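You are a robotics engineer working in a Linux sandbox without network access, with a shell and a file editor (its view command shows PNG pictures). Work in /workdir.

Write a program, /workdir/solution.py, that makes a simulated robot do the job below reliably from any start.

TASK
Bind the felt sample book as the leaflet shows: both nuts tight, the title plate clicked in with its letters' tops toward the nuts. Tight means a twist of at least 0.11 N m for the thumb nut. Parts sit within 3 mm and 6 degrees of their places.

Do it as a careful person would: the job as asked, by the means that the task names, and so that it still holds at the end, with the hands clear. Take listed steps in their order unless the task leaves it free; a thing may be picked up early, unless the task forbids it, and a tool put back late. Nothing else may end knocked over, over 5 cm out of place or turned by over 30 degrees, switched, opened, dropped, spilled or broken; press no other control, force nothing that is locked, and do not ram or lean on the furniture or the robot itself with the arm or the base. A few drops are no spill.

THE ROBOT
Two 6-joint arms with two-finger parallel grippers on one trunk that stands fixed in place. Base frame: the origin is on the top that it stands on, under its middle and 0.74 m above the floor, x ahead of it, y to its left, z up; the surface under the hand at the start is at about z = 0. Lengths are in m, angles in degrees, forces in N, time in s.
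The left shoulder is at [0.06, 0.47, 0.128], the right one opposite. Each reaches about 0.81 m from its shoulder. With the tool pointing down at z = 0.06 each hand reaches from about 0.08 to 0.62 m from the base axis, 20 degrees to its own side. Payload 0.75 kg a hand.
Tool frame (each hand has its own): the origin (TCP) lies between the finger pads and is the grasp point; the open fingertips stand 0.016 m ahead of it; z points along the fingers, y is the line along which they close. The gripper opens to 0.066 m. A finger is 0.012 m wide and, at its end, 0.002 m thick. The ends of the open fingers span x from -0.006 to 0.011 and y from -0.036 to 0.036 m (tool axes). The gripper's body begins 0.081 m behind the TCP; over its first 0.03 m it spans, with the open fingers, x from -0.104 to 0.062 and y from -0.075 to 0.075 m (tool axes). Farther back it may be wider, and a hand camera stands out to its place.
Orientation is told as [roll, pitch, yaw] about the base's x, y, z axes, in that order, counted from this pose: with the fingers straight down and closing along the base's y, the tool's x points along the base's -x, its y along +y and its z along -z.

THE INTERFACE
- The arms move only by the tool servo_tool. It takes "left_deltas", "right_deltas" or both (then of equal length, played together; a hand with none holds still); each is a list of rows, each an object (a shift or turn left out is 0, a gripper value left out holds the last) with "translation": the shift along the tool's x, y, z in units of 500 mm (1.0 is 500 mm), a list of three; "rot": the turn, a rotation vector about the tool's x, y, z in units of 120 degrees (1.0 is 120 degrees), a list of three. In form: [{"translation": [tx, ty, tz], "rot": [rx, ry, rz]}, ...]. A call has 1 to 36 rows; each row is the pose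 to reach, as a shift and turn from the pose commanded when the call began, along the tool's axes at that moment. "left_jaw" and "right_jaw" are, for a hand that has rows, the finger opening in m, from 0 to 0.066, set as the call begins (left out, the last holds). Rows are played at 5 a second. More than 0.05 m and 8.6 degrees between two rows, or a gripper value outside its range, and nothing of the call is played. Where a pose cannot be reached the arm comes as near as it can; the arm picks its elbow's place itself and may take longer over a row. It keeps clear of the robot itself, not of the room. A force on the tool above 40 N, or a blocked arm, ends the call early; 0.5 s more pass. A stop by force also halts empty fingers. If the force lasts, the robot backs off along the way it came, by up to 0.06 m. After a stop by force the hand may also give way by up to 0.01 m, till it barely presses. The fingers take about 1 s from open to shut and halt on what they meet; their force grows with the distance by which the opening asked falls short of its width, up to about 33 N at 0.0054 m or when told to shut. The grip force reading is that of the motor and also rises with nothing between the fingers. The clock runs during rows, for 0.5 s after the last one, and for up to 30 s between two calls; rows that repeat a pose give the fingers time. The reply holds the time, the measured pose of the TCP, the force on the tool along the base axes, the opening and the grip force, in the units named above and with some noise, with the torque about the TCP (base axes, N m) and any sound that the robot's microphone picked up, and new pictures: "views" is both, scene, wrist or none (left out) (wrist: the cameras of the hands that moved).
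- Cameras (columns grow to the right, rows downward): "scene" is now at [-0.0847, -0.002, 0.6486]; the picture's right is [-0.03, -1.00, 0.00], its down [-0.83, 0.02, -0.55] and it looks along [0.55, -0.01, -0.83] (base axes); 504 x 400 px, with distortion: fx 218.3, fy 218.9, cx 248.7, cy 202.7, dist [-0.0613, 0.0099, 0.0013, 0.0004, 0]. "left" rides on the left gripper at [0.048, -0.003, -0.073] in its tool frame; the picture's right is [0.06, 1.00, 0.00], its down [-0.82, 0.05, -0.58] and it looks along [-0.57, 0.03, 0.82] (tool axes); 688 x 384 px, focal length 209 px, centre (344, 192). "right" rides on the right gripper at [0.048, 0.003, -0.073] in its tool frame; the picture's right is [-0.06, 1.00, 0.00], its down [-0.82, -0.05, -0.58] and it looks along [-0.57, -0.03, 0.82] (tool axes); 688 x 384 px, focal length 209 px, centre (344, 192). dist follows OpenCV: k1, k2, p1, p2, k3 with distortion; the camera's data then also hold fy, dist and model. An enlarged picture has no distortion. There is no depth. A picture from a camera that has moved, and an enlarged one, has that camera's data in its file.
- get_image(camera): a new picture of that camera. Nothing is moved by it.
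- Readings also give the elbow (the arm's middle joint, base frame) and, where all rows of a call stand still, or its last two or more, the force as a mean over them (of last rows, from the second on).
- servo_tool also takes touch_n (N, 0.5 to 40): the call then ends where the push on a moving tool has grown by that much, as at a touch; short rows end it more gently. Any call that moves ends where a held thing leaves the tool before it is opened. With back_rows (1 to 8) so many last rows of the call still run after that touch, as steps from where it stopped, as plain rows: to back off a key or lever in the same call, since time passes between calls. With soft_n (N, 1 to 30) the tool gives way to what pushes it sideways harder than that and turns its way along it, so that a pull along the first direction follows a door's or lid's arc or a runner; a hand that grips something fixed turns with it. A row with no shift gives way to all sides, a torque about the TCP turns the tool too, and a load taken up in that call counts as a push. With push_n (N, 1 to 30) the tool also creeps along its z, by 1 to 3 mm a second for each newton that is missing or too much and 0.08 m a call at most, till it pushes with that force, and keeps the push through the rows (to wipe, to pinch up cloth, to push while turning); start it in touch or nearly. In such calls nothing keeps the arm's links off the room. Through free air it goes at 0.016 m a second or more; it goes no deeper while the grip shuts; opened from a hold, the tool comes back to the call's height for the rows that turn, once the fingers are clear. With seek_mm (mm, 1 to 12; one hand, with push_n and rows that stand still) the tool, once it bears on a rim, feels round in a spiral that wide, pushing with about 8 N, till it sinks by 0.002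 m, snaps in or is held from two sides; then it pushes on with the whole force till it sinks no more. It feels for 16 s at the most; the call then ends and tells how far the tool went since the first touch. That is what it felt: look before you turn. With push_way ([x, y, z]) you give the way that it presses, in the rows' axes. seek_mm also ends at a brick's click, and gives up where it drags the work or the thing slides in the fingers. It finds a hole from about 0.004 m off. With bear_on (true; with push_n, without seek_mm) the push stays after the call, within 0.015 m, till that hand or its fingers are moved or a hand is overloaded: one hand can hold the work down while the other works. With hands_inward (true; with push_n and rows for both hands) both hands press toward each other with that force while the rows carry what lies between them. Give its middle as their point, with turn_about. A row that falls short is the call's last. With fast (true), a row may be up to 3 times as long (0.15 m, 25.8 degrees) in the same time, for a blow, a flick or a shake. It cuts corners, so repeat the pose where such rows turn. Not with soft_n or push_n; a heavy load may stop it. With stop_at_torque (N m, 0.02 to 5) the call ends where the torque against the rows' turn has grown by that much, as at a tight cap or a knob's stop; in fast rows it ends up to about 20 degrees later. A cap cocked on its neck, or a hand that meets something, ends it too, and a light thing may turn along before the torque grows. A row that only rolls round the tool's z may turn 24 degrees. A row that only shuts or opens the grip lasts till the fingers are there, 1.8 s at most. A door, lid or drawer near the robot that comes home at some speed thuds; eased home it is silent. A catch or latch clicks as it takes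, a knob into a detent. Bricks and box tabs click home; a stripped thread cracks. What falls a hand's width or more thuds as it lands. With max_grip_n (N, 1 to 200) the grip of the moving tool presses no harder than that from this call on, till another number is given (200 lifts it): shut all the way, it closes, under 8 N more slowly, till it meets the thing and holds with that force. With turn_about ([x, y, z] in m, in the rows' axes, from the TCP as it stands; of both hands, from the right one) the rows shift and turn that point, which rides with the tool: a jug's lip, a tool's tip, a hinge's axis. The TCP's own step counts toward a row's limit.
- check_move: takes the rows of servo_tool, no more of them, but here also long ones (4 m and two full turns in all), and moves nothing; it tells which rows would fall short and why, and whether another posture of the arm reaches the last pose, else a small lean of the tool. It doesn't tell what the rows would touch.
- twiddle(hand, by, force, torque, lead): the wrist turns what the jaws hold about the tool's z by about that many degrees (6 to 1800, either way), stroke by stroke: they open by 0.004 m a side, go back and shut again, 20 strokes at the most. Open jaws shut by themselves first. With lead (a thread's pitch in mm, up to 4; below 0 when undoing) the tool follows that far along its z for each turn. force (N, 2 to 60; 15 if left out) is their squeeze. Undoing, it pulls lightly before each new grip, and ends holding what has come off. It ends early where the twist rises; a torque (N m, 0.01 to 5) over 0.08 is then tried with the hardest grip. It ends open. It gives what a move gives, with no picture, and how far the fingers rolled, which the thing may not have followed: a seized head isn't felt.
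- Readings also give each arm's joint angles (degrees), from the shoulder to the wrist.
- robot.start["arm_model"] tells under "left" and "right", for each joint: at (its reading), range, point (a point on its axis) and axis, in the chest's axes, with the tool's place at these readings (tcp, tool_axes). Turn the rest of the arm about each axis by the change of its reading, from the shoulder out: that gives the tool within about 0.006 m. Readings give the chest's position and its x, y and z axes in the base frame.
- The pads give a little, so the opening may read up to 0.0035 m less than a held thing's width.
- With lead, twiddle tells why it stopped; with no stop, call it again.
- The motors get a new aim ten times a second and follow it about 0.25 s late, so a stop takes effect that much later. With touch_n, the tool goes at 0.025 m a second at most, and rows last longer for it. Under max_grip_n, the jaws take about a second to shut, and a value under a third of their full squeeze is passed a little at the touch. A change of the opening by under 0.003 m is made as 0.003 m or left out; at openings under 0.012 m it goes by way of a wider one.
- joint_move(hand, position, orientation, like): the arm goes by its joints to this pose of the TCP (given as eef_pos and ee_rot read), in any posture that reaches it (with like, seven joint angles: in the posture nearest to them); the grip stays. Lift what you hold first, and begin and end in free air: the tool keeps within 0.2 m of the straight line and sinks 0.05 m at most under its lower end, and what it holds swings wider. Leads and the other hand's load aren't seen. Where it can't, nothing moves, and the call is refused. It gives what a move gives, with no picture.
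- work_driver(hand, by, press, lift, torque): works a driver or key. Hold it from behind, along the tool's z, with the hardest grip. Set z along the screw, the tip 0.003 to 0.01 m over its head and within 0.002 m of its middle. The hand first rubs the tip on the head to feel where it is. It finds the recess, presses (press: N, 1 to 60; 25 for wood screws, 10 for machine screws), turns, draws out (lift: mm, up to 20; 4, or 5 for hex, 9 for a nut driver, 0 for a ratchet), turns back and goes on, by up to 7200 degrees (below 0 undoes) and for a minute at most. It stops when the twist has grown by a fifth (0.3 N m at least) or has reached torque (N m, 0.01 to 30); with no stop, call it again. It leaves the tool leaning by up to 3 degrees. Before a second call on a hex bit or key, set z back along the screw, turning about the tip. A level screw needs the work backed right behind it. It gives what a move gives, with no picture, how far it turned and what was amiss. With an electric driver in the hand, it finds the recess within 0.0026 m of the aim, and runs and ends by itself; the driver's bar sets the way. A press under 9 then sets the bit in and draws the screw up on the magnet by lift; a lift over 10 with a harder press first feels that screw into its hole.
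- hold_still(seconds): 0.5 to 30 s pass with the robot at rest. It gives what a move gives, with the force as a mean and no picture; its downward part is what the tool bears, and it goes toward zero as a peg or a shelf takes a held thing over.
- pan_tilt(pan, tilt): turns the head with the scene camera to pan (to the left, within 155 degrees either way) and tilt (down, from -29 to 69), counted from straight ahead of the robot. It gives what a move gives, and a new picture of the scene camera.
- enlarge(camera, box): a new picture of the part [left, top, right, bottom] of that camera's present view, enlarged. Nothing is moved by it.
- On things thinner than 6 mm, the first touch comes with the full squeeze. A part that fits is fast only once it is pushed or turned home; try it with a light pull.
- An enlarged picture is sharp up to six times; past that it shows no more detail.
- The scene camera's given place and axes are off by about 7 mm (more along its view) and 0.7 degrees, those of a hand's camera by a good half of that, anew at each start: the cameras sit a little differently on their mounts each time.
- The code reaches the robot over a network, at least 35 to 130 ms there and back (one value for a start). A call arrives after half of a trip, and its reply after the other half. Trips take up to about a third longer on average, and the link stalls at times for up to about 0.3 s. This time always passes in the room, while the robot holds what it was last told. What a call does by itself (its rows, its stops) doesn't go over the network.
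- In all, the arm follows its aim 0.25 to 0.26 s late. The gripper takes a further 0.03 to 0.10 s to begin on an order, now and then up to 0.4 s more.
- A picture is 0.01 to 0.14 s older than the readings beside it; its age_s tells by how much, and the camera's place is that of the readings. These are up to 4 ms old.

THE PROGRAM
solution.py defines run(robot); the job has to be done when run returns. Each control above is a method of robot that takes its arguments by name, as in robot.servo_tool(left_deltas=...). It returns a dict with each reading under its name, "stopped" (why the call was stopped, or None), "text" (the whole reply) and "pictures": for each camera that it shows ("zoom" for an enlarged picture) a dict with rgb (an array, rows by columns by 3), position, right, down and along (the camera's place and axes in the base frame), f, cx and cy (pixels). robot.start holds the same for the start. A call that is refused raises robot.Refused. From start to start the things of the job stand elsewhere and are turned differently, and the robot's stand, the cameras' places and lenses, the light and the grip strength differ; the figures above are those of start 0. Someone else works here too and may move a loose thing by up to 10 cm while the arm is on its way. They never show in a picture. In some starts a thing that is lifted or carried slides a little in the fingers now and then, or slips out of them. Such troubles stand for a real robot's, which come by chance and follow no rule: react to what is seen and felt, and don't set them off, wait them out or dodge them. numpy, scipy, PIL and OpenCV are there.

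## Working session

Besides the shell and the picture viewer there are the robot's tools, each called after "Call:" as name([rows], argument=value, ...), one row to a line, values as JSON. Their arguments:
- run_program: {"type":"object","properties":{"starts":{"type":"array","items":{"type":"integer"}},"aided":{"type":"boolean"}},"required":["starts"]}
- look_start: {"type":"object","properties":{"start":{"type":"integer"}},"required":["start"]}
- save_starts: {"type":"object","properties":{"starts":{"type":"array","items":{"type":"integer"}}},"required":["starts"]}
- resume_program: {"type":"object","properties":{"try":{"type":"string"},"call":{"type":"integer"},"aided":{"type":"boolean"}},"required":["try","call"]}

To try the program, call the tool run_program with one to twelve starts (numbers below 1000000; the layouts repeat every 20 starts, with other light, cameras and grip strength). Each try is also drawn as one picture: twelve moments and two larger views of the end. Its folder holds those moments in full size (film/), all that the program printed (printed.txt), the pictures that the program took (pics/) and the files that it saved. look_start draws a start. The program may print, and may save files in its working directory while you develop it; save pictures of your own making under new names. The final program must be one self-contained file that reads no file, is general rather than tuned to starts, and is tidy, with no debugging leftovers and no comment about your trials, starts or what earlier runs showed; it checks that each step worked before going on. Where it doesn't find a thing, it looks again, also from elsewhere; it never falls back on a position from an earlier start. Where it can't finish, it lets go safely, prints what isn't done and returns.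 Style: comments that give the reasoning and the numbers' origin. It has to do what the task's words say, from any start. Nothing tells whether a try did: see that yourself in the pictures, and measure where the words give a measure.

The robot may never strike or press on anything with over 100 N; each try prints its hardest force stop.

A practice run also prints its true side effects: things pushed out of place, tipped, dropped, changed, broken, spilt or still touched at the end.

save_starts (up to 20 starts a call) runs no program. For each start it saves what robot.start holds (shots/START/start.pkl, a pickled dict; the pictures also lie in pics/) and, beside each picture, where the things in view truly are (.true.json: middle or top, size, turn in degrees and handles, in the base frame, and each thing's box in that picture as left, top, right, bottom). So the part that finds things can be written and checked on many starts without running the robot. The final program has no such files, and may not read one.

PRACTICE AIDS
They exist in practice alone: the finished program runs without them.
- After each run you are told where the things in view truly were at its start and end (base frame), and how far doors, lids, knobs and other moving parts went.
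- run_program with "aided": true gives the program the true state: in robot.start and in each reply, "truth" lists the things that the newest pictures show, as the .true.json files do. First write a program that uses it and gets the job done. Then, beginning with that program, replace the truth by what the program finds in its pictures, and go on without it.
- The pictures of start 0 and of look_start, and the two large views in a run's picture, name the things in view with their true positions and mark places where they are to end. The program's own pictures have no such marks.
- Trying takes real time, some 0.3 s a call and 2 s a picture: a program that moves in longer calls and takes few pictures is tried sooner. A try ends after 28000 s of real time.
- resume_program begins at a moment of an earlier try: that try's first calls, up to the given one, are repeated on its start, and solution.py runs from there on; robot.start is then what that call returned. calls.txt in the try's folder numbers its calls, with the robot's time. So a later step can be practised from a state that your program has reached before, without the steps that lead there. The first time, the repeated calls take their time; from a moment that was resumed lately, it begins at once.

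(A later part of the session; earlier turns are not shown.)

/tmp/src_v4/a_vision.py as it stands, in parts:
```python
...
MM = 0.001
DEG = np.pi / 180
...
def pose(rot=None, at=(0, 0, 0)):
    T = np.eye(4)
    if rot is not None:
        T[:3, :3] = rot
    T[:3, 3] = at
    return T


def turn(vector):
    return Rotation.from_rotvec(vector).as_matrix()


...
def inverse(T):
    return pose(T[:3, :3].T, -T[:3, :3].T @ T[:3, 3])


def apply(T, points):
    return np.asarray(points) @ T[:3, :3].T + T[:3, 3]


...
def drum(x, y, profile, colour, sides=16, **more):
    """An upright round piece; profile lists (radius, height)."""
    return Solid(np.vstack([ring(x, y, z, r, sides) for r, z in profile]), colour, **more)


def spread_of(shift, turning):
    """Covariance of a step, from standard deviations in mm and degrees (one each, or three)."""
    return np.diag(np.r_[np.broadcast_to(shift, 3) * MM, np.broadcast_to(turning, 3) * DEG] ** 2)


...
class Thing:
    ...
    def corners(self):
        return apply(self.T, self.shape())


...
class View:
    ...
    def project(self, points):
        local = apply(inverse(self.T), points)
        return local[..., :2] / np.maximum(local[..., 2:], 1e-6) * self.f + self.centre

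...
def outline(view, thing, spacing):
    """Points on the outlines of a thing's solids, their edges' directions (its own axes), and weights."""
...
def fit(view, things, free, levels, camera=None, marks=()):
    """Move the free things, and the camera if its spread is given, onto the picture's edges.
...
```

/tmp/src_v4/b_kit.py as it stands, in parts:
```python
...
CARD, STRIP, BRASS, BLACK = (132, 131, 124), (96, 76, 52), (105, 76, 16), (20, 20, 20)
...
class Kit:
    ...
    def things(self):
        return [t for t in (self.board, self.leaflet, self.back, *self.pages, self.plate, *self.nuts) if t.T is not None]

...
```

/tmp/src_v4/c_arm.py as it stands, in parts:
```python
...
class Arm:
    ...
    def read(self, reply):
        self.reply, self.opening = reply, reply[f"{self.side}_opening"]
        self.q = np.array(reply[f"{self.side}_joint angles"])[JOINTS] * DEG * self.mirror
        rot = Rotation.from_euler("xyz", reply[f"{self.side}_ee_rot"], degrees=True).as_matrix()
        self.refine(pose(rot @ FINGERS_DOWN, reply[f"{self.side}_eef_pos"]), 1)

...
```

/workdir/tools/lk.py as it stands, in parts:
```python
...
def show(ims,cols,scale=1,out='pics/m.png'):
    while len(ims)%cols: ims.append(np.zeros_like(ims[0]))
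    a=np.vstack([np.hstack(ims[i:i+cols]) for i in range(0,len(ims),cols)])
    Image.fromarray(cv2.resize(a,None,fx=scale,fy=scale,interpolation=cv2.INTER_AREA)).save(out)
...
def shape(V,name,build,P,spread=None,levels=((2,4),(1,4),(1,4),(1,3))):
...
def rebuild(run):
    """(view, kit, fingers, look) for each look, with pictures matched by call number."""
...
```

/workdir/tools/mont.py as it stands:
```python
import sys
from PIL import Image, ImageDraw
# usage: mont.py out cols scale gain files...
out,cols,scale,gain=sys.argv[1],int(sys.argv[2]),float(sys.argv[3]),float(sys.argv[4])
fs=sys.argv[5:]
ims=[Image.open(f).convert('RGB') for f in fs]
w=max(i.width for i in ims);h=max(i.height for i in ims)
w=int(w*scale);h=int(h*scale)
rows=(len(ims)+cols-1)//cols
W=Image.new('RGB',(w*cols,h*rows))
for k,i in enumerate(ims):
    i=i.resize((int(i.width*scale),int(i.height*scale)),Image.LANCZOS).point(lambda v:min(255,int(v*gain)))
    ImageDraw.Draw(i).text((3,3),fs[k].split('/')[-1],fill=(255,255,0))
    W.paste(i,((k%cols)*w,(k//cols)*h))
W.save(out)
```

```bash
cd /workdir; awk '/== front cover/{p=1} p' runs/035_start31/printed.txt | cut -c1-190 | grep -v engaged | head -150
```

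```text
== front cover
  look 45 call 285 right blur 1.0 met 0.97 of 569 back cover:13/13
  shut 0.0507 [ -18.21    3.13    1.92 1000.  ]
  STOPPED 290 servo_tool stopped in row 11 (right hand): the held thing left the tool; the commanded pose is now the measured one
front cover: stopped in row 11 (right hand): the held thing left the tool; the commanded pose is now the measured one
  look 46 call 296 left blur 1.1 met 0.86 of 520 back cover:37/43
  candidate [332.46  -4.55  20.  ] 3.3357286
  look 47 call 299 right blur 1.2 met 0.72 of 485 back cover:5/20
  ways [(13, 7), (10, 5), (7, 7), (4, 0), (3, 6), (-9, 16)] [321.71  -1.34  19.81]
front cover: no grip reaches it
  look 48 call 304 right blur 0.8 met 0.77 of 496 back cover:16/33
  candidate [337.46   3.91  20.  ] 5.5910773
  look 49 call 307 left blur 0.8 met 0.73 of 484 back cover:4/11
  ways [(44, 30), (23, 18)] [311.56  -9.3   41.35]
  look 50 call 310 right blur 2.0 met 0.80 of 455 back cover:3/5
  shut 0.0507 [ -17.88  -10.84    3.37 1000.  ]
  look 51 call 327 right blur 1.8 met 0.72 of 530 back cover:4/16 front cover:182/297
   back moved [ 0.08  0.34 -0.01  0.    0.01 -0.11] grip [-0.35  0.17 -0.68  0.22  0.17 -0.28]
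   beside [-15.54   1.16   9.47  -0.32  -0.36   0.6 ] [-0.9, -2.8, -3.5]
   aligned [-0.25 -0.33  3.67 -0.15  0.07  0.15] [-2.1, -5.7, -2.5]
  look 52 call 336 right blur 1.1 met 0.75 of 513 back cover:0/2 front cover:179/296
   back moved [-0.13  0.   -0.   -0.   -0.    0.07] grip [-0.05  0.01 -0.13  0.15 -0.04 -0.07]
   beside [-14.07   0.84  15.59   0.7   -0.76   0.08] [-2.9, -6.5, -0.9]
   aligned [-0.08 -0.06  2.65 -0.31 -0.01  0.01] [-0.4, 0.2, -1.7]
  look 53 call 348 right blur 1.0 met 0.75 of 524 back cover:0/3 front cover:177/296
   back moved [ 0.19  0.34 -0.01  0.    0.01  0.09] grip [-0.02 -0.04 -0.11  0.08 -0.14  0.02]
   beside [-13.79   0.06  13.65   0.53  -0.49   0.13] [-2.8, -6.2, -2.4]
   aligned [ 0.35 -0.41  2.05 -0.39  0.15  0.25] [-2.0, -3.9, -1.9]
  look 54 call 356 right blur 0.9 met 0.76 of 527 back cover:0/3 front cover:185/301
   back moved [ 0.04  0.   -0.    0.    0.   -0.  ] grip [-0.01 -0.03 -0.15  0.16 -0.13  0.01]
   beside [-13.88   0.5   15.08   0.81  -0.89   0.12] [-3.8, -6.6, -0.9]
   aligned [ 0.16 -0.04  3.55 -0.17  0.1   0.04] [-1.7, -4.6, -1.0]
  look 55 call 364 right blur 0.9 met 0.76 of 527 back cover:0/2 front cover:183/305
   back moved [ 0.03 -0.    0.01 -0.01 -0.   -0.05] grip [ 0.   -0.02 -0.06  0.02 -0.1   0.04]
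   beside [-13.16   2.49  15.85   0.95  -0.7   -0.18] [-0.7, -2.5, -1.0]
   aligned [ 0.23  0.05  2.36 -0.18  0.16 -0.05] [3.3, 5.7, -0.1]
  look 56 call 379 right blur 0.8 met 0.76 of 526 back cover:0/2 front cover:179/299
   back moved [ 0.09 -0.22 -0.   -0.    0.    0.1 ] grip [ 0.02 -0.04 -0.08  0.09  0.06  0.07]
   beside [-13.05   2.5   15.13   0.82  -0.6   -0.09] [-2.9, -4.8, -2.3]
   aligned [-0.3   0.33  1.97 -0.24  0.25  0.05] [0.4, 1.1, -2.1]
front cover: it does not go on
  look 57 call 401 right blur 0.9 met 0.79 of 473 back cover:13/27
  candidate [339.15   4.1   20.  ] 5.863671
  look 58 call 404 left blur 0.5 met 0.73 of 474 back cover:5/7
  ways [(51, 29)] [311.27 -10.83  41.77]
  look 59 call 407 right blur 1.3 met 0.81 of 490 back cover:20/21
  shut 0.0511 [ -17.42  -10.35    2.74 1000.  ]
  look 60 call 421 right blur 1.7 met 0.71 of 534 back cover:7/14 front cover:185/297
   back moved [ 0.73  0.22 -0.01  0.    0.01 -0.27] grip [-0.83 -0.26 -1.22  0.11  0.29 -0.65]
   beside [-13.63   0.39   6.94  -0.52  -0.35   1.  ] [1.1, 2.5, -2.1]
   aligned [-0.09 -0.23  3.61 -0.16  0.01  0.16] [0.6, 1.0, -2.1]
  look 61 call 429 right blur 1.1 met 0.71 of 570 back cover:0/1 front cover:185/335
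   back moved [ 0.05 -0.38 -0.01  0.01  0.   -0.08] grip [-0.   -0.02 -0.14  0.17  0.08  0.05]
   beside [-12.63   1.17  14.39   0.42  -0.59  -0.26] [-1.3, -3.5, -0.7]
   aligned [ 0.43 -0.05  3.21 -0.01 -0.19 -0.07] [-0.6, 0.3, -1.7]
  look 62 call 459 right blur 0.9 met 0.73 of 552 back cover:0/3 front cover:188/331
   back moved [ 0.13 -0.23 -0.01 -0.    0.    0.01] grip [ 0.04 -0.01  0.05 -0.01  0.12  0.07]
   beside [-13.05   2.26  14.16   0.62  -0.56   0.01] [-0.8, -2.4, -1.4]
   aligned [ 0.34 -0.06  1.39 -0.72  0.06 -0.01] [4.5, 8.1, -0.3]
  look 63 call 472 right blur 0.8 met 0.70 of 562 back cover:1/7 front cover:180/325
   back moved [0.09 0.04 0.   0.   0.   0.11] grip [-0.02 -0.04 -0.18  0.07 -0.51  0.05]
   beside [-14.18   0.7   13.77   1.2   -0.56   0.04] [-2.7, -2.8, -1.8]
   aligned [ 0.21 -0.27  2.96 -0.21 -0.14  0.3 ] [-1.8, -1.9, -2.6]
  look 64 call 495 right blur 0.8 met 0.71 of 557 back cover:0/4 front cover:184/328
   back moved [ 0.06 -0.01 -0.   -0.    0.   -0.04] grip [-0.02 -0.04 -0.34  0.34 -0.49  0.07]
   beside [-13.17   1.55  13.21   1.26  -0.88  -0.02] [2.7, 3.7, 0.5]
   aligned [ 0.09 -0.27  1.85 -0.29  0.12  0.2 ] [0.0, -2.0, -3.0]
  look 65 call 507 right blur 0.9 met 0.73 of 557 back cover:0/0 front cover:183/327
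   back moved [ 0.18  0.06 -0.01  0.01  0.   -0.12] grip [ 0.    0.02 -0.03  0.02  0.05 -0.01]
   beside [-11.36   1.02  14.36   0.63  -0.72   0.37] [-0.7, -2.4, -0.5]
   aligned [-0.29 -0.41  2.33 -0.34  0.19  0.09] [0.9, 2.2, 0.1]
front cover: it does not go on
  look 66 call 532 right blur 0.9 met 0.78 of 469 back cover:8/25
  candidate [335.82   9.    20.  ] 5.990754
  look 67 call 535 left blur 0.5 met 0.75 of 506 back cover:23/36
  ways [(-5, 4), (-16, 12), (-16, 16), (-23, 0), (-25, 12)] [343.72 -17.52  14.71]
  look 68 call 538 right blur 2.3 met 0.47 of 394 back cover:26/43
  ways [(-83, 13)] [341.51  -7.84  27.76]
  candidate [340.32 -33.    20.  ] 2.6705194
  look 69 call 540 right blur 1.0 met 0.77 of 456 back cover:3/16
  ways [(6, 12), (4, 16), (-3, 10), (-4, 0)] [308.88  -9.23  23.88]
  look 70 call 543 left blur 2.1 met 0.64 of 388 back cover:59/71
  ways [(-17, 10), (-23, 0)] [319.06  -1.37  12.52]
  candidate [329.82  51.    20.  ] 2.1565495
  look 71 call 545 left blur 0.9 met 0.81 of 519 back cover:40/57
  ways [(3, 41), (0, 0), (-10, 23), (-12, 28), (-16, 1), (-20, 20), (-20, 32), (-20, 13)] [301.64   1.02  27.71]
  look 72 call 548 right blur 2.8 met 0.50 of 473 back cover:6/27
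  ways [(-115, 2), (-127, 30), (-137, 0)] [300.3  -29.39  13.28]
  look 73 call 550 right blur 2.2 met 0.56 of 464 back cover:12/56
  ways [(-237, 3), (-251, 29)] [300.71 -29.96  12.06]
  look 74 call 552 right blur 2.6 met 0.53 of 378 back cover:0/17
  ways [(-334, 4)] [300.75 -30.4   12.02]
  look 75 call 554 right blur 0.9 met 0.83 of 455 back cover:15/23
  candidate [341.75  28.75  20.  ] 5.8513546
  look 76 call 557 left blur 0.8 met 0.82 of 500 back cover:4/7
  ways [(6, 2), (-13, 0)] [342.73 -20.47  12.13]
  candidate [341.75 -13.25  20.  ] 4.9460316
  look 77 call 560 right blur 0.9 met 0.73 of 486 back cover:7/21
  ways [(10, 12), (-3, 0), (-5, 8), (-11, 14)] [317.1   -5.61  27.27]
  candidate [341.75  70.75  20.  ] 1.8602895
  look 78 call 563 left blur 0.8 met 0.91 of 482 back cover:41/50
  ways [(3, 0), (-3, 5), (-3, 26), (-6, 23), (-7, 14), (-7, 27), (-8, 16), (-10, 31)] [297.52 -38.56  13.  ]
  look 79 call 566 right blur 3.0 met 0.51 of 475 back cover:0/27
  ways [(-104, 0), (-121, 4)] [297.71 -38.88  13.  ]
  look 80 call 569 left blur 0.8 met 0.87 of 436 back cover:30/32
  candidate [341.75   1.25  20.  ] 2.2095954
  look 81 call 571 left blur 0.9 met 0.73 of 471 back cover:0/6
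  ways [(121, 29)] [345.95 -12.17  44.66]
  look 82 call 574 right blur 1.2 met 0.92 of 449 back cover:1/3
  shut 0.0507 [ -19.28    4.58    2.11 1000.  ]
  look 83 call 591 right blur 1.4 met 0.87 of 604 back cover:2/12 front cover:281/302
   back moved [ 0.41  0.12 -0.01 -0.02  0.   -0.42] grip [ 1.11  1.29 -0.12  0.25  1.12 -0.31]
   beside [-14.96  -1.01   9.41  -1.07  -0.78   0.88] [-1.6, -3.9, -2.6]
   aligned [ 0.16 -0.02  3.18 -0.02  0.22  0.08] [0.7, 0.6, -1.8]
  look 84 call 595 right blur 0.8 met 0.89 of 534 back cover:3/5 front cover:286/295
   back moved [0.17 0.15 0.01 0.   0.   0.18] grip [ 0.01  0.02  0.1  -0.32 -0.05  0.07]
   seen [-0.11  0.03 -2.99 -0.51  0.63 -0.19] [-2.0, -4.6, -2.8]
   centred [ 0.17  0.56 -4.36 -0.59  0.38 -0.27] [2.9, 6.4, -0.1]
   ledge [ -0.43  -0.4  -12.27  -1.3    0.68   0.1 ] [-1.9, -2.3, -3.0]
   down [ -0.43  -0.4  -12.27  -1.3    0.68   0.1 ] [-1.9, -2.3, -3.0]
  look 85 call 601 right blur 0.9 met 0.99 of 528 back cover:6/10
  lies True 0.95 [-0.05 -0.18 -0.64 -0.12 -0.84  0.01]
CHECKPOINT 601 front cover
== thumb nut
  look 86 call 604 left blur 0.9 met 1.00 of 402 back cover:22/22
  candidate [403.75 -28.75  20.  ] 6.5889063
  look 87 call 607 right blur 2.5 met 0.69 of 172 back cover:39/41
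  ways [(56, 0)] [403.05 -27.05  13.01]
  look 88 call 609 right blur 0.7 met 0.92 of 471 back cover:25/38 thumb nut:24/26
  shut 0.0166 [   2.61    4.2     6.64 1000.  ]
  look 89 call 626 right blur 0.7 met 0.91 of 439 back cover:18/29 thumb nut:20/23
   back moved [ 0.69  0.07 -0.03  0.03 -0.02 -0.01] grip [0.04 0.56 0.63 0.39 1.97 0.04]
   beside [ 4.51 12.04  8.7  -1.65  0.37 -0.21] [-2.0, -5.0, -1.3]
   aligned [ -0.18  -0.51   4.75  -0.23   0.6  -26.09] [-3.1, -5.4, -2.0]
  look 90 call 654 right blur 0.7 met 0.95 of 455 back cover:34/42 thumb nut:19/25
   back moved [ 0.13 -0.29 -0.02 -0.03  0.01  0.46] grip [ 0.3  -0.05  0.45 -0.16  2.78 -0.  ]
   seen [ -0.18  -0.04  -4.33  -2.48   2.54 -25.73] [1.9, 5.4, 0.1]
  look 91 call 657 right blur 1.0 met 0.80 of 625 back cover:70/109 thumb nut:34/45
  lies True 0.84 [-0.    0.    0.86 -0.17  0.25 -0.03]
CHECKPOINT 657 nut on
  look 92 call 660 left blur 1.5 met 0.93 of 309 back cover:14/23 thumb nut:21/25
  look 93 call 663 left blur 0.6 met 0.92 of 455 back cover:47/52 thumb nut:18/26
  look 94 call 666 left blur 0.5 met 0.93 of 453 back cover:8/30 thumb nut:15/20
  look 95 call 669 left blur 0.4 met 0.97 of 333 back cover:31/36 thumb nut:26/26
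   friction [-0.01  0.01  0.02 -0.04 -0.01  0.  ] [-1.17 -0.01  0.   -0.05 -0.06  0.07]
  look 96 call 671 left blur 0.4 met 0.93 of 312 back cover:12/22 thumb nut:23/26
   dry [ 0.52 -0.03  2.95]
  look 97 call 676 left blur 0.5 met 0.86 of 293 back cover:16/22 thumb nut:29/31
   dry [0.35 1.44 3.5 ]
  look 98 call 680 left blur 0.4 met 0.85 of 312 back cover:12/27 thumb nut:29/32
```

```bash
cd /workdir; awk '/CHECKPOINT 657/{p=1} p' runs/035_start31/printed.txt | cut -c1-190 | grep -v engaged | grep -v "  look" | head -42; R=runs/035_start31; python tools/mont.py pics/m.png 3 0.5 1 $R/look04{6,7,9}.jpg $R/look05{0,1,2}.jpg $R/look0{67,68,81}.jpg
```

```text
CHECKPOINT 657 nut on
   friction [-0.01  0.01  0.02 -0.04 -0.01  0.  ] [-1.17 -0.01  0.   -0.05 -0.06  0.07]
   dry [ 0.52 -0.03  2.95]
   dry [0.35 1.44 3.5 ]
   dry [-1.82  0.23  1.19]
   stroke nut -4.2 miss [-0.46 -0.29  1.52] went [-0.42 -1.21 -0.34] 0.0155 [ 0.06  0.    0.03 -0.    0.    0.03  0.02 -0.01  0.03]
   stroke nut -4.8 miss [ 0.76 -0.33  0.43] went [ 0.02 -2.59 -0.36] 0.0159 [0.02 0.07 0.05 0.03 0.  ]
   dry [-0.03  1.7  -2.24]
   dry [-0.42  0.16 -1.97]
   dry [-0.73  0.16 -2.93]
   dry [-0.7  -0.18 -2.23]
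   dry [ 0.68 -0.35 -2.37]
   dry [ 0.22  0.91 -2.54]
   stroke nut -4.6 miss [ 0.03  0.04 -1.69] went [-0.72 -1.   -0.99] 0.0155 [ 0.04  0.03 -0.    0.03  0.02  0.02 -0.    0.02  0.04]
   stroke nut -5.4 miss [0.31 0.95 0.29] went [-1.01 -0.38 -0.76] 0.0155 [ 0.04 -0.    0.08  0.01  0.05  0.07 -0.01  0.01  0.02  0.04  0.    0.  ]
   dry [0.62 0.53 3.3 ]
   dry [ 0.15 -1.23  3.62]
   dry [ 0.03 -0.67  2.68]
   dry [ 0.61 -0.48  2.86]
   stroke nut -7.1 miss [0.1  0.59 0.55] went [-1.63 -0.55 -0.09] 0.0166 [0.02 0.06 0.01 0.05 0.04 0.04 0.06 0.01 0.04]
   stroke nut -7.9 miss [0.63 0.3  1.06] went [0.18 0.21 1.01] 0.0166 [0.05]
   stroke nut -8.1 miss [ 0.03 -0.15 -1.76] went [ 0.6  -2.81  0.63] 0.0159 [0.03 0.03 0.03 0.03]
   stroke nut -8.2 miss [-0.37  0.31 -1.73] went [ 0.7  -2.81  0.23] 0.0166 [0.02 0.06 0.04 0.04]
   dry [-1.15  0.99 -2.29]
   stroke nut -8.7 miss [-0.41 -0.18 -1.48] went [-0.83 -1.51 -0.8 ] 0.0155 [ 0.08  0.04  0.01  0.04  0.04 -0.    0.07  0.    0.04  0.05  0.03  0.01]
   stroke nut -9.3 miss [-0.15  0.08  0.02] went [-0.11 -3.07  0.54] 0.0166 [0.03 0.14 0.04 0.05 0.06 0.   0.02]
thumb nut: it does not get tight
  candidate [350.93 -13.18  20.  ] 5.774696
  ways [(22, 179), (12, 0), (3, 43), (-1, 0)] [339.44   4.61  63.14]
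  ways [(13, 0), (12, 179), (-10, 43)] [339.29   5.78  46.17]
  ways [(1, 0), (1, 179)] [339.26   5.66  46.14]
  ways [(-13, 0), (-13, 179)] [339.38   5.62  46.15]
  candidate [493.43 -41.68  20.  ] 2.1560776
  ways [(68, 0)] [491.41 -40.04  13.13]
  shut 0.0166 [   3.52    3.83    7.4  1000.  ]
   back moved [-0.58  0.97  0.   -0.01 -0.02 -0.12] grip [-0.71  0.43  0.53 -0.09  0.38  0.01]
   beside [8.36 9.91 9.36 0.15 0.05 0.29] [-0.2, 0.3, -1.0]
   aligned [-0.02  0.87  4.57  0.33  0.76 -2.5 ] [1.9, 3.2, 1.0]
   back moved [ 0.14  0.17  0.    0.01 -0.01  0.02] grip [-1.74 -0.03 -1.04 -0.03 -2.28  0.03]
   beside [ 6.84 12.35  9.57  1.91 -1.41  0.03] [0.5, -1.5, -1.6]
   aligned [-0.06  0.04  3.56 -0.13  0.75 -2.58] [0.4, -0.9, -0.8]
   back moved [ 0.13  0.03 -0.    0.02 -0.01  0.07] grip [ 0.52  0.08 -0.83  0.03  0.68  0.01]
```

View /workdir/pics/m.png

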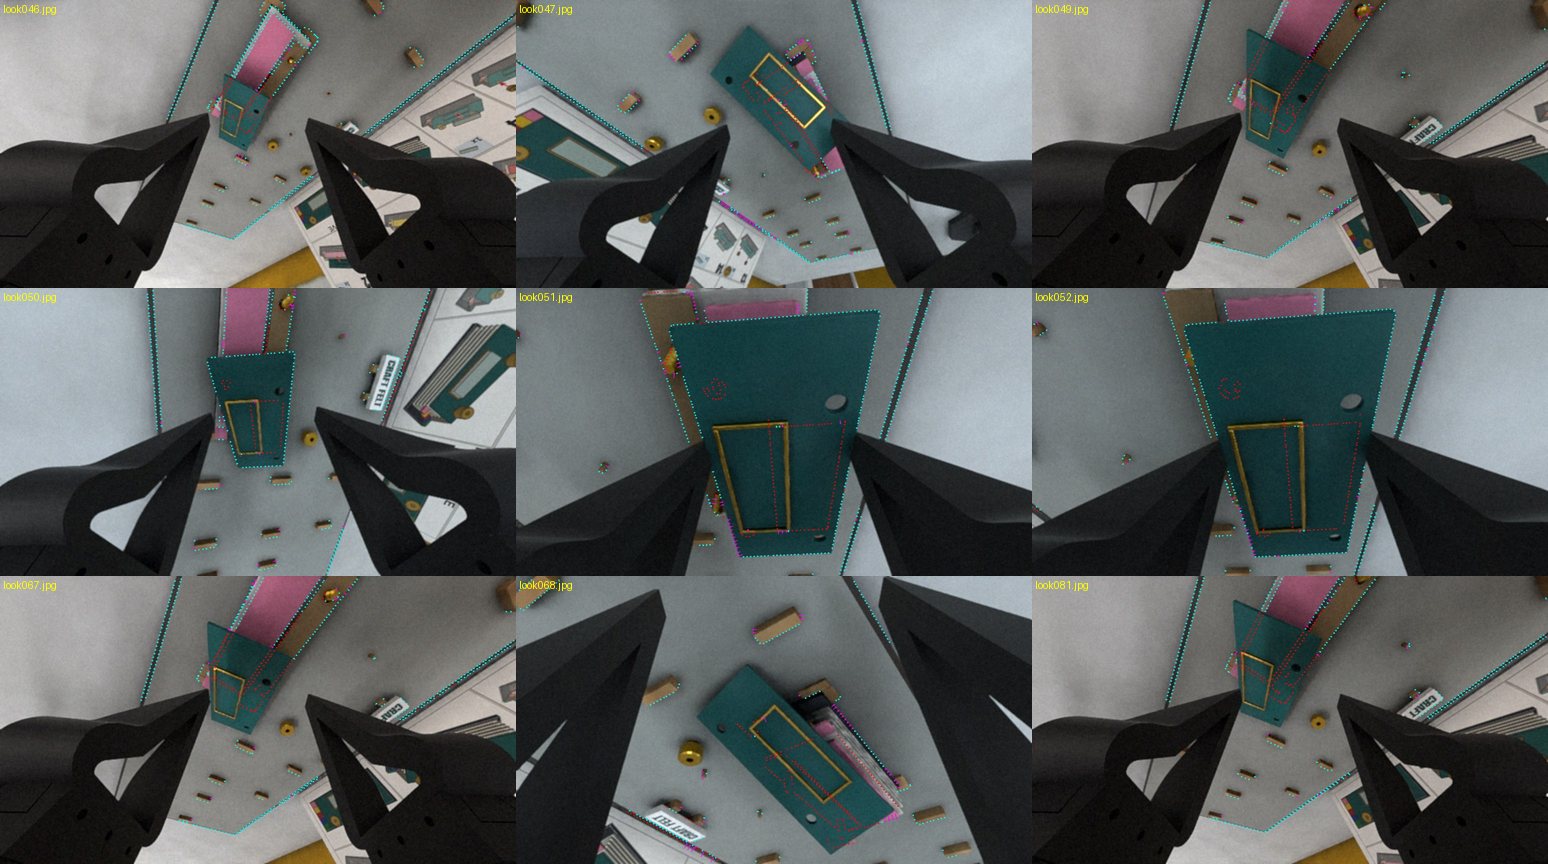

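```bash
cd /workdir; cat > /tmp/p1.py <<'E'
exec(open('/workdir/tools/lk.py').read())
np.set_printoptions(suppress=True,precision=2,linewidth=200)
get,L=rebuild('035_start28')
ims=[]
for i in (110,111,114,115,116,117):
    v,kit,fg,l=get(i)
    c=v.project(kit.plate.T[:3,3]).round().astype(int)
    im=np.clip(v.rgb*1.6,0,255).astype('u1')[c[1]-55:c[1]+55,c[0]-65:c[0]+65]
    ims.append(cv2.resize(im,None,fx=4,fy=4,interpolation=cv2.INTER_CUBIC))
    T=inverse(kit.plate.T)@fg.T
    print(i,'finger corners z in plate axes',apply(T,fg.solids[0].corners[:4])[:,2]/MM, 'tool axes',T[:3,2])
show(ims,3,1)
E
python /tmp/p1.py
```

```text
110 finger corners z in plate axes [25.15 25.15 21.71 21.72] tool axes [ 0.    0.34 -0.94]
111 finger corners z in plate axes [5.17 5.18 1.53 1.55] tool axes [ 0.01  0.36 -0.93]
114 finger corners z in plate axes [5.73 5.77 1.98 2.02] tool axes [ 0.03  0.37 -0.93]
115 finger corners z in plate axes [4.62 4.66 0.7  0.75] tool axes [ 0.03  0.39 -0.92]
116 finger corners z in plate axes [5.27 5.3  1.46 1.5 ] tool axes [ 0.02  0.38 -0.93]
117 finger corners z in plate axes [4.69 4.72 0.84 0.87] tool axes [ 0.02  0.38 -0.92]
```

View /workdir/pics/m.png

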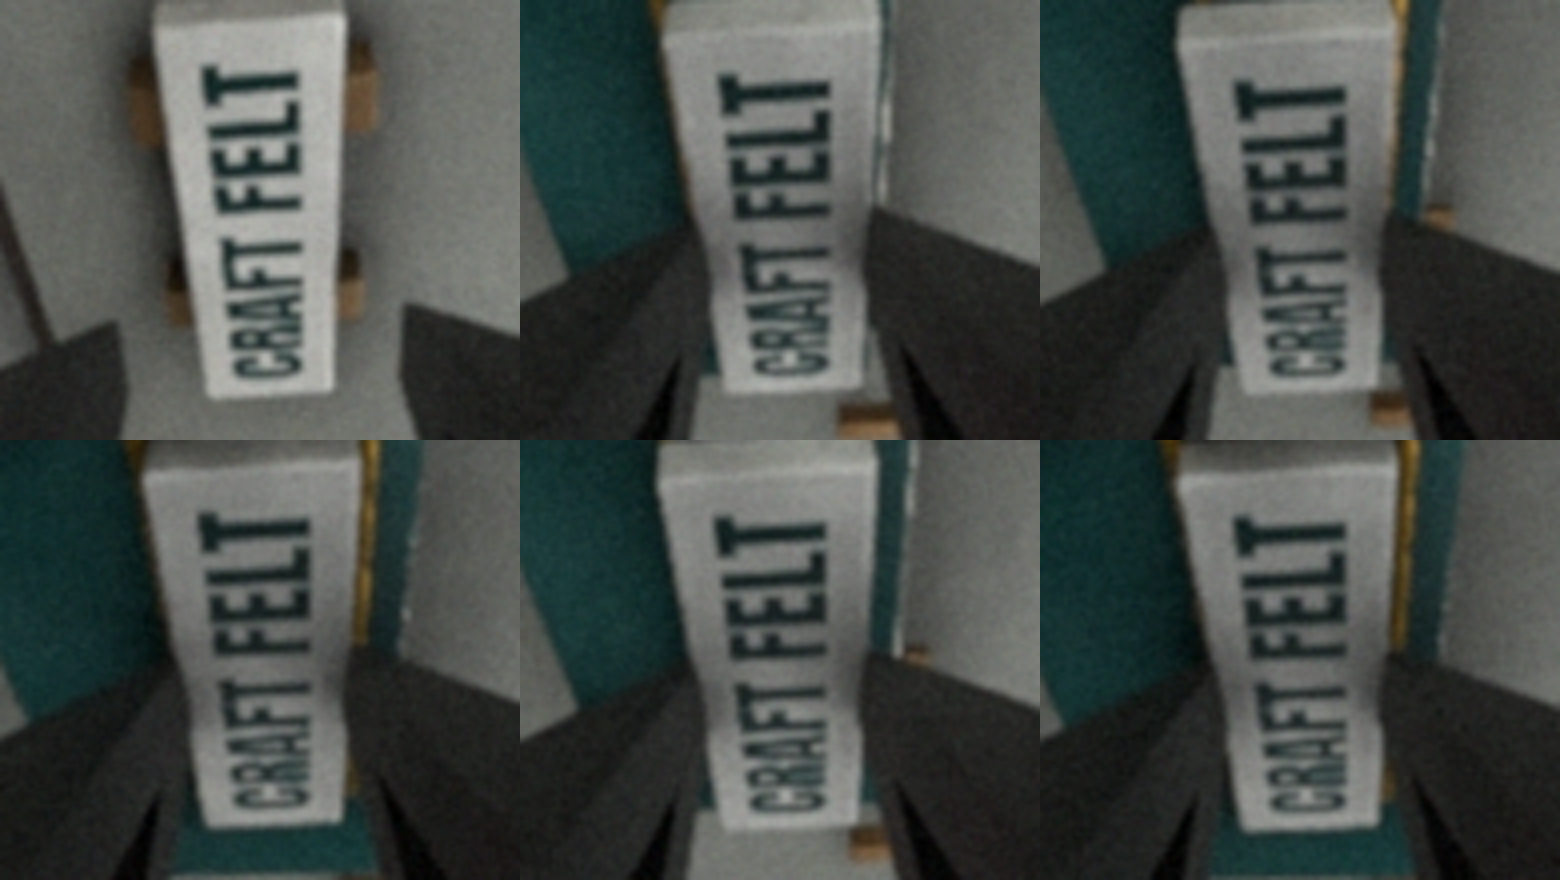

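```bash
cd /workdir; awk '/== spacer 5/{p=1} /== front/{p=0} p' runs/035_start23/printed.txt | cut -c1-150 | grep -v "back moved" | head -44; echo; awk '/== green/{p=1} /== spacer 1/{p=0} p' runs/035_start28/printed.txt | cut -c1-150 | grep -v "back moved" | head -44
```

```text
== spacer 5
  look 40 call 267 left blur 1.1 met 0.93 of 405 back cover:6/6
  shut 0.0148 [   0.66   -3.03    1.07 1000.  ]
  look 41 call 284 left blur 1.5 met 0.86 of 501 back cover:15/16 spacer 5:119/135
   beside [-14.48  -0.69   6.6   -0.05   0.33   0.08] [2.6, -4.8, 1.1]
   aligned [ 0.01 -0.4   1.33 -0.01  0.38 -0.25] [0.9, -1.1, 0.0]
   engaged [-0.29 -0.02 -2.17  0.28  0.67  0.27] [-1.1, 5.0, -1.5]
   engaged [ 0.05  0.18 -2.15  0.32  0.56  0.12] [-0.7, 1.1, 0.3]
   engaged [ 0.04 -0.22 -3.14  0.36  0.51  0.2 ] [1.9, -4.6, 0.3]
  look 42 call 292 left blur 0.8 met 0.98 of 451 back cover:6/6 spacer 5:121/129
   seen [-0.61 -0.45 -3.19  0.41  0.39  0.14] [1.9, -4.6, 0.3]
   centred [ 0.51  0.   -4.91  0.17  0.64  0.04] [3.1, -4.1, 1.2]
   ledge [  0.59   0.07 -10.93   0.48   0.9    0.19] [1.9, -2.3, 1.7]
  look 43 call 299 left blur 0.6 met 0.96 of 426 back cover:11/13 spacer 5:107/118
   centred [ 0.34  0.12 -5.9   0.21  1.12  0.32] [-0.3, 1.0, -2.0]
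   ledge [  0.58  -0.45 -10.77   0.45   1.11   0.33] [-0.8, 2.1, -0.3]
  look 44 call 303 left blur 0.5 met 0.98 of 425 back cover:12/13 spacer 5:112/119
   centred [ 0.31  0.58 -6.34  0.02  1.29  0.19] [4.2, -4.4, 0.8]
   ledge [  0.44  -0.36 -10.14  -0.06   1.25   0.15] [1.2, -1.3, 1.2]
  look 45 call 308 left blur 0.5 met 0.97 of 425 back cover:8/8 spacer 5:112/119
   centred [ 0.56 -0.16 -5.55 -0.34  1.17  0.16] [-0.7, 3.3, -1.8]
   ledge [ 0.52  0.67 -8.85  0.12  1.37  0.33] [0.3, 1.3, -1.0]
  look 46 call 314 left blur 0.5 met 0.97 of 413 back cover:15/15 spacer 5:102/112
   centred [ 0.55 -0.29 -6.71 -0.01  1.3   0.16] [3.4, -3.7, 1.7]
   ledge [  0.25   0.31 -10.93   0.33   1.56   0.21] [-1.4, 4.5, -2.1]
  look 47 call 320 left blur 0.5 met 0.95 of 404 back cover:8/11 spacer 5:97/113
   centred [ 0.74 -0.08 -6.04  0.17  1.    0.16] [1.2, -2.0, -0.4]
   ledge [  0.69   1.64 -10.44   0.92   1.31   0.37] [0.3, 1.4, -0.4]
  look 48 call 331 left blur 0.5 met 0.97 of 423 back cover:9/10 spacer 5:110/117
spacer 5: it catches on the posts
  look 49 call 340 left blur 1.5 met 0.93 of 321 back cover:10/10
  candidate [354.5  331.85  20.  ] 2.7941434
  look 50 call 342 left blur 1.7 met 0.86 of 113 back cover:0/0
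  ways [(122, 1), (121, 0), (121, 0), (121, 1), (120, 0), (118, 0), (118, 0), (118, 3)] [353.72 331.74  20.83]
  look 51 call 344 left blur 1.0 met 0.93 of 407 back cover:4/5
  shut 0.0148 [   0.85   -4.38    1.07 1000.  ]
  look 52 call 351 left blur 1.4 met 0.84 of 509 back cover:14/15 spacer 5:116/135
   beside [-14.73  -1.59   6.12  -0.48   0.37   0.09] [4.3, -6.5, 0.7]
   aligned [ 0.33  0.11  2.09  0.15 -0.   -0.11] [0.6, -1.4, 0.6]
   engaged [ 0.5   0.53 -5.26  0.58  0.48  0.16] [-0.8, -0.3, -0.9]
  look 53 call 360 left blur 0.8 met 0.98 of 452 back cover:10/11 spacer 5:111/117
   seen [-0.56  0.24 -5.67  0.43  0.59  0.32] [-0.8, -0.3, -0.9]
   centred [-0.56  0.24 -5.67  0.43  0.59  0.32] [-0.8, -0.3, -0.9]
   ledge [  0.69   0.96 -14.95   0.87   0.71   0.11] [1.2, -1.6, 0.0]

== green leaf
  look 4 call 20 left blur 1.9 met 0.94 of 577 back cover:24/27
  shut 0.0507 [ -18.16   -3.48   -0.   1000.  ]
  look 5 call 26 left blur 2.2 met 0.95 of 575 back cover:6/6 green leaf:233/253
   beside [-11.85  -0.82   7.49  -0.23  -0.7    0.02] [1.0, -1.3, -0.2]
   aligned [-0.18 -0.15  2.09  0.24  0.17 -0.07] [-1.0, 1.4, -1.7]
   engaged [ 0.03  0.81 -1.77  0.51  0.09 -0.12] [2.5, -2.8, 1.0]
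   engaged [-0.09  0.21 -2.59  0.42  0.14 -0.06] [-2.3, 3.1, -1.8]
  look 6 call 34 left blur 0.8 met 0.97 of 557 back cover:6/6 green leaf:237/247
   seen [ 0.57 -0.65 -2.65  0.37  0.34  0.06] [-2.3, 3.1, -1.8]
   centred [-0.14 -0.01 -7.35  0.35  0.43  0.06] [0.5, 0.4, 1.5]
   ledge [ 0.54 -0.01 -9.47  0.46  0.47 -0.01] [-5.0, 7.6, -1.6]
  look 7 call 39 left blur 0.6 met 0.97 of 540 back cover:8/8 green leaf:225/234
   centred [-0.26  0.48 -8.39  0.62  0.43 -0.11] [-0.1, -1.1, -1.0]
   ledge [  0.12   0.35 -10.19   0.76   0.46  -0.02] [-4.3, 7.5, 5.3]
  look 8 call 44 left blur 0.5 met 0.96 of 541 back cover:11/11 green leaf:219/229
   centred [-0.35  0.19 -8.55 -0.31  0.09  0.1 ] [0.1, 1.7, -0.9]
   ledge [ -0.37   0.14 -10.38  -0.13   0.16   0.13] [-3.3, 5.7, 4.6]
  look 9 call 55 left blur 0.4 met 0.97 of 543 back cover:8/9 green leaf:224/226
   centred [-0.04  0.39 -8.26 -0.13 -0.28 -0.05] [0.7, -1.5, -0.1]
   ledge [ -0.16   0.17 -10.17   0.01  -0.24   0.02] [-4.9, 8.7, 2.8]
  look 10 call 63 left blur 0.4 met 0.97 of 544 back cover:10/10 green leaf:222/228
   centred [-0.41  0.24 -7.52 -0.14 -0.26  0.17] [-1.9, 2.3, -2.3]
   ledge [ -0.22   0.4  -10.13  -0.05  -0.25  -0.01] [-4.6, 8.3, 0.5]
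  look 11 call 71 left blur 0.4 met 0.97 of 548 back cover:8/8 green leaf:223/232
   centred [ 0.71  0.21 -7.55 -0.94 -0.18  0.19] [-1.8, 5.2, -2.0]
   ledge [ 0.98  0.24 -8.7  -0.86 -0.06  0.16] [-3.9, 7.1, 4.0]
  look 12 call 82 left blur 0.4 met 0.96 of 554 back cover:0/9 green leaf:228/230
green leaf: it catches on the posts
  look 13 call 90 left blur 1.5 met 0.92 of 573 back cover:18/25
  candidate [283.86 177.43  20.  ] 4.701585
  look 14 call 92 left blur 0.9 met 0.84 of 490 back cover:23/32
  ways [(203, 0), (194, 1), (194, 1), (194, 1), (194, 1), (193, 1), (193, 2), (193, 1)] [301.98 177.    20.01]
  look 15 call 94 left blur 1.0 met 0.95 of 577 back cover:20/26
  shut 0.0507 [ -17.95   -4.01    0.75 1000.  ]
  look 16 call 100 left blur 1.4 met 0.96 of 581 back cover:7/8 green leaf:237/252
   beside [-12.74   1.     7.77   0.13  -0.15   0.28] [-2.6, 5.5, -0.5]
   aligned [-0.04  0.17  3.22  0.09  0.08  0.2 ] [-0.6, -0.1, -1.0]
   engaged [ 0.88 -0.04 -0.42  0.22 -0.04 -0.02] [-1.8, 2.3, 1.5]
   engaged [ 0.05 -0.04 -0.79  0.34  0.14 -0.15] [-5.2, 6.9, -1.8]
   engaged [ 0.06  0.17 -5.98  0.69  0.42 -0.05] [1.6, -2.7, 2.6]
  look 17 call 107 left blur 0.7 met 0.93 of 553 back cover:2/8 green leaf:217/240
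   seen [ 1.24 -1.3  -6.32  1.1   0.53 -0.1 ] [1.6, -2.7, 2.6]
   centred [ 0.02  0.62 -5.38  0.95  0.78 -0.  ] [0.0, 0.2, 0.4]
```

```bash
cd /workdir; cat > /tmp/l1.py <<'E'
import re,glob,numpy as np
np.set_printoptions(suppress=True,precision=2,linewidth=200)
for d in sorted(glob.glob('/workdir/runs/03[45]*')):
    t=open(d+'/printed.txt').read(); out=[]
    for part in t.split('\n== ')[1:]:
        name=part.split('\n')[0]
        z=[float(m.split()[2]) for m in re.findall(r'ledge \[([^\]]*)\]',part)]
        if z: out.append(name[:3]+name[-1]+':'+','.join(f'{-x:.1f}' for x in z))
    print(d[-10:],' '.join(out))
E
python /tmp/l1.py
```

```text
34_start15 gref:14.7 spa1:11.9 bluf:15.2 spa2:13.9 redf:16.3 spa3:10.3,11.8 yelf:12.2 spa4:15.9 pinf:12.9 spa5:11.5 fror:12.0
034_start2 gref:16.1 spa1:14.2 bluf:15.2 spa2:10.5,15.8 redf:15.2 spa3:10.4,14.4 yelf:15.4 spa4:10.4,14.5 pinf:15.1 spa5:9.9,10.5,12.9 fror:11.8
034_start6 gref:16.4 spa1:13.2 bluf:17.1 spa2:11.4 redf:9.6,10.8,9.8,11.0,14.7 spa3:6.0,11.1,5.4,8.1,10.4,11.7 yelf:15.1 spa4:14.1 pinf:16.4 spa5:11.7 fror:11.9
034_start9 gref:16.9 spa1:15.8 bluf:16.8 spa2:16.6 redf:13.0 spa3:11.1,14.6 yelf:15.1 spa4:15.8 pinf:14.2 spa5:14.2 fror:12.4
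35_start23 gref:13.2 spa1:16.8 bluf:12.8 spa2:14.1 redf:14.5 spa3:14.0 yelf:15.0 spa4:16.5 pinf:13.9 spa5:10.9,10.8,10.1,8.8,10.9,10.4,14.9 fror:11.3
35_start25 gref:14.6 spa1:14.5 bluf:13.2 spa2:15.6 redf:11.0,15.6 spa3:14.6 yelf:14.4 spa4:11.6 pinf:10.8,11.0,11.5 spa5:11.1,11.0,10.5,11.1,11.3 fror:12.6
35_start27 
35_start28 gref:9.5,10.2,10.4,10.2,10.1,8.7,14.3 spa1:11.6 bluf:16.6 spa2:14.3 redf:15.9 spa3:19.9 yelf:13.2 spa4:13.9 pinf:13.2 spa5:11.5 fror:12.6
35_start31 gref:14.5 spa1:12.2 bluf:16.3 spa2:14.3 redf:13.8 spa3:16.2 yelf:14.8 spa4:12.7 pinf:13.2 spa5:9.5,13.5 fror:12.3
35_start32 
```

```bash
cd /workdir; grep -n -A14 "does not get tight" runs/035_start31/printed.txt | cut -c1-140; cat > /tmp/p2.py <<'E'
exec(open('/workdir/tools/lk.py').read())
np.set_printoptions(suppress=True,precision=2,linewidth=200)
ims=[]
def crop(run,i,at=None,k=0,r=0.014):
    get,L=G[run]
    v,kit,fg,l=get(i)
    if at is None: at=apply(kit.nuts[k].T,kit.nuts[k].middle)
    c=v.project(at); h=v.f*r/apply(inverse(v.T),at)[2]
    M=np.array([[h/130,0,c[0]-h],[0,h/130,c[1]-h]])
    ims.append(cv2.warpAffine(np.clip(v.rgb*1.6,0,255).astype('u1'),M,(260,260),flags=cv2.INTER_CUBIC|cv2.WARP_INVERSE_MAP))
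G={r:rebuild(r) for r in ('035_start31','035_start23','033_start10')}
for i in (122,123,124,125): crop('035_start31',i,np.array([339.3,5.7,53])*MM)
crop('035_start31',87,np.array([403,-27,20])*MM);crop('035_start31',91)
for i in (87,88,89,90): crop('033_start10',i,np.array([524,-13,12])*MM,r=0.018)
for i in (88,89): crop('035_start31',i)
show(ims,6,1)
E
python /tmp/p2.py
```

```text
417:thumb nut: it does not get tight
418-  look 121 call 855 left blur 0.8 met 0.97 of 405 back cover:1/3
419-  candidate [350.93 -13.18  20.  ] 5.774696
420-  look 122 call 858 right blur 1.6 met 0.78 of 310 back cover:3/25
421-  ways [(22, 179), (12, 0), (3, 43), (-1, 0)] [339.44   4.61  63.14]
422-  look 123 call 861 left blur 2.9 met 0.81 of 484 back cover:11/24
423-  ways [(13, 0), (12, 179), (-10, 43)] [339.29   5.78  46.17]
424-  look 124 call 863 left blur 2.6 met 0.74 of 431 back cover:12/30
425-  ways [(1, 0), (1, 179)] [339.26   5.66  46.14]
426-  look 125 call 865 left blur 2.6 met 0.83 of 507 back cover:12/27
427-  ways [(-13, 0), (-13, 179)] [339.38   5.62  46.15]
428-  candidate [493.43 -41.68  20.  ] 2.1560776
429-  look 126 call 868 right blur 2.5 met 0.97 of 269 back cover:0/0
430-  ways [(68, 0)] [491.41 -40.04  13.13]
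431-  look 127 call 870 right blur 0.8 met 0.97 of 220 back cover:0/0 thumb nut:26/26
```

View /workdir/pics/m.png

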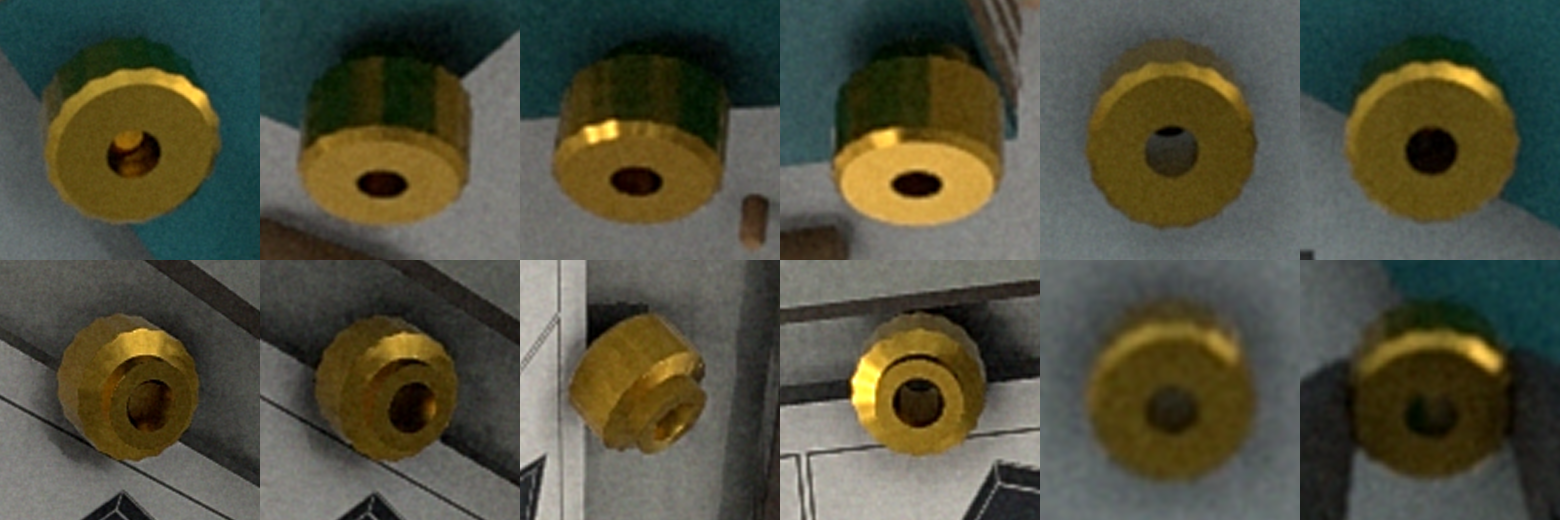

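```bash
cd /workdir; cat > /tmp/p3.py <<'E'
exec(open('/workdir/tools/lk.py').read())
np.set_printoptions(suppress=True,precision=2,linewidth=200)
get,L=rebuild('033_start10')
def build(P):
    return [drum(0,0,[(5.9,P['c']),(P['r'],P['lo']),(P['r'],P['hi']),(P['rt'],13)],BRASS,sides=24),drum(0,0,[(P['rc'],0),(P['rc'],P['c']+0.5)],BRASS),
            *[drum(0, 0, [(P['b'], z - 0.03), (P['b'], z + 0.03)], (30, 22, 8)) for z in (0, 13)]]
P=dict(c=2.2,r=8.8,lo=5,hi=12,rt=7.8,rc=5.9,b=2.7)
V=[]
R=turn([0,144*DEG,0])
for i in (87,88,89,90,92,93,94,95,98,99,100):
    v,kit,fg,l=get(i)
    for n in kit.nuts: n.T=None
    n=kit.nuts[0]; n.solids=build(P); n.T=kit.board.T@pose(R,np.array([159,-44,11])*MM-R@[0,0,6.5*MM]); n.spread=spread_of([3,3,0.5],2)
    fit(v,kit.things()+[fg],[n],[(3,10),(1.5,3),(1,3)]); l['things']['thumb nut']=n.T; print(i,apply(inverse(kit.board.T)@n.T,[0,0,6.5*MM])/MM,n.T[:3,2])
    V.append((v,kit,fg,l))
ims=shape(V,'thumb nut',build,P,spread=spread_of(0.7,2))
out=[]
for (v,kit,fg,l),im in zip(V,ims):
    n=kit.nuts[0]; at=apply(n.T,n.middle); c=v.project(at); h=v.f*0.015/apply(inverse(v.T),at)[2]
    M=np.array([[h/130,0,c[0]-h],[0,h/130,c[1]-h]])
    im=cv2.warpAffine(np.clip(v.rgb*1.6,0,255).astype('u1'),M,(260,260),flags=cv2.INTER_CUBIC|cv2.WARP_INVERSE_MAP)
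    for p in v.project(apply(n.T,outline(v,n,1.5)[0])): cv2.circle(im,tuple(((p-c+h)*130/h).round().astype(int)),1,(0,255,255),-1)
    out.append(im)
show(out,6,1)
E
python /tmp/p3.py
```

```text
87 [158.41 -43.37  11.34] [ 0.61 -0.   -0.79]
88 [159.24 -44.22  10.92] [ 0.57  0.02 -0.82]
89 [158.92 -43.86  10.99] [ 0.6  -0.01 -0.8 ]
90 [159.91 -44.04  11.1 ] [ 0.58 -0.01 -0.81]
92 [158.69 -42.74  11.08] [ 0.58 -0.01 -0.81]
93 [158.56 -43.23  11.15] [ 0.6  -0.01 -0.8 ]
94 [158.6  -43.71  10.96] [ 0.59 -0.02 -0.81]
95 [159.95 -44.17  11.15] [ 0.58  0.   -0.81]
98 [159.19 -43.92  11.01] [ 0.59  0.02 -0.81]
99 [158.9  -43.65  10.97] [ 0.59 -0.01 -0.8 ]
100 [159.89 -44.25  11.13] [ 0.59 -0.   -0.81]
thumb nut {'c': 1.36, 'r': 8.98, 'lo': 3.65, 'hi': 11.83, 'rt': 7.01, 'rc': 6.3, 'b': 3.53} [0.4  0.04 0.18 0.14 0.44 0.09 0.04] rms 0.2603261585290752
```

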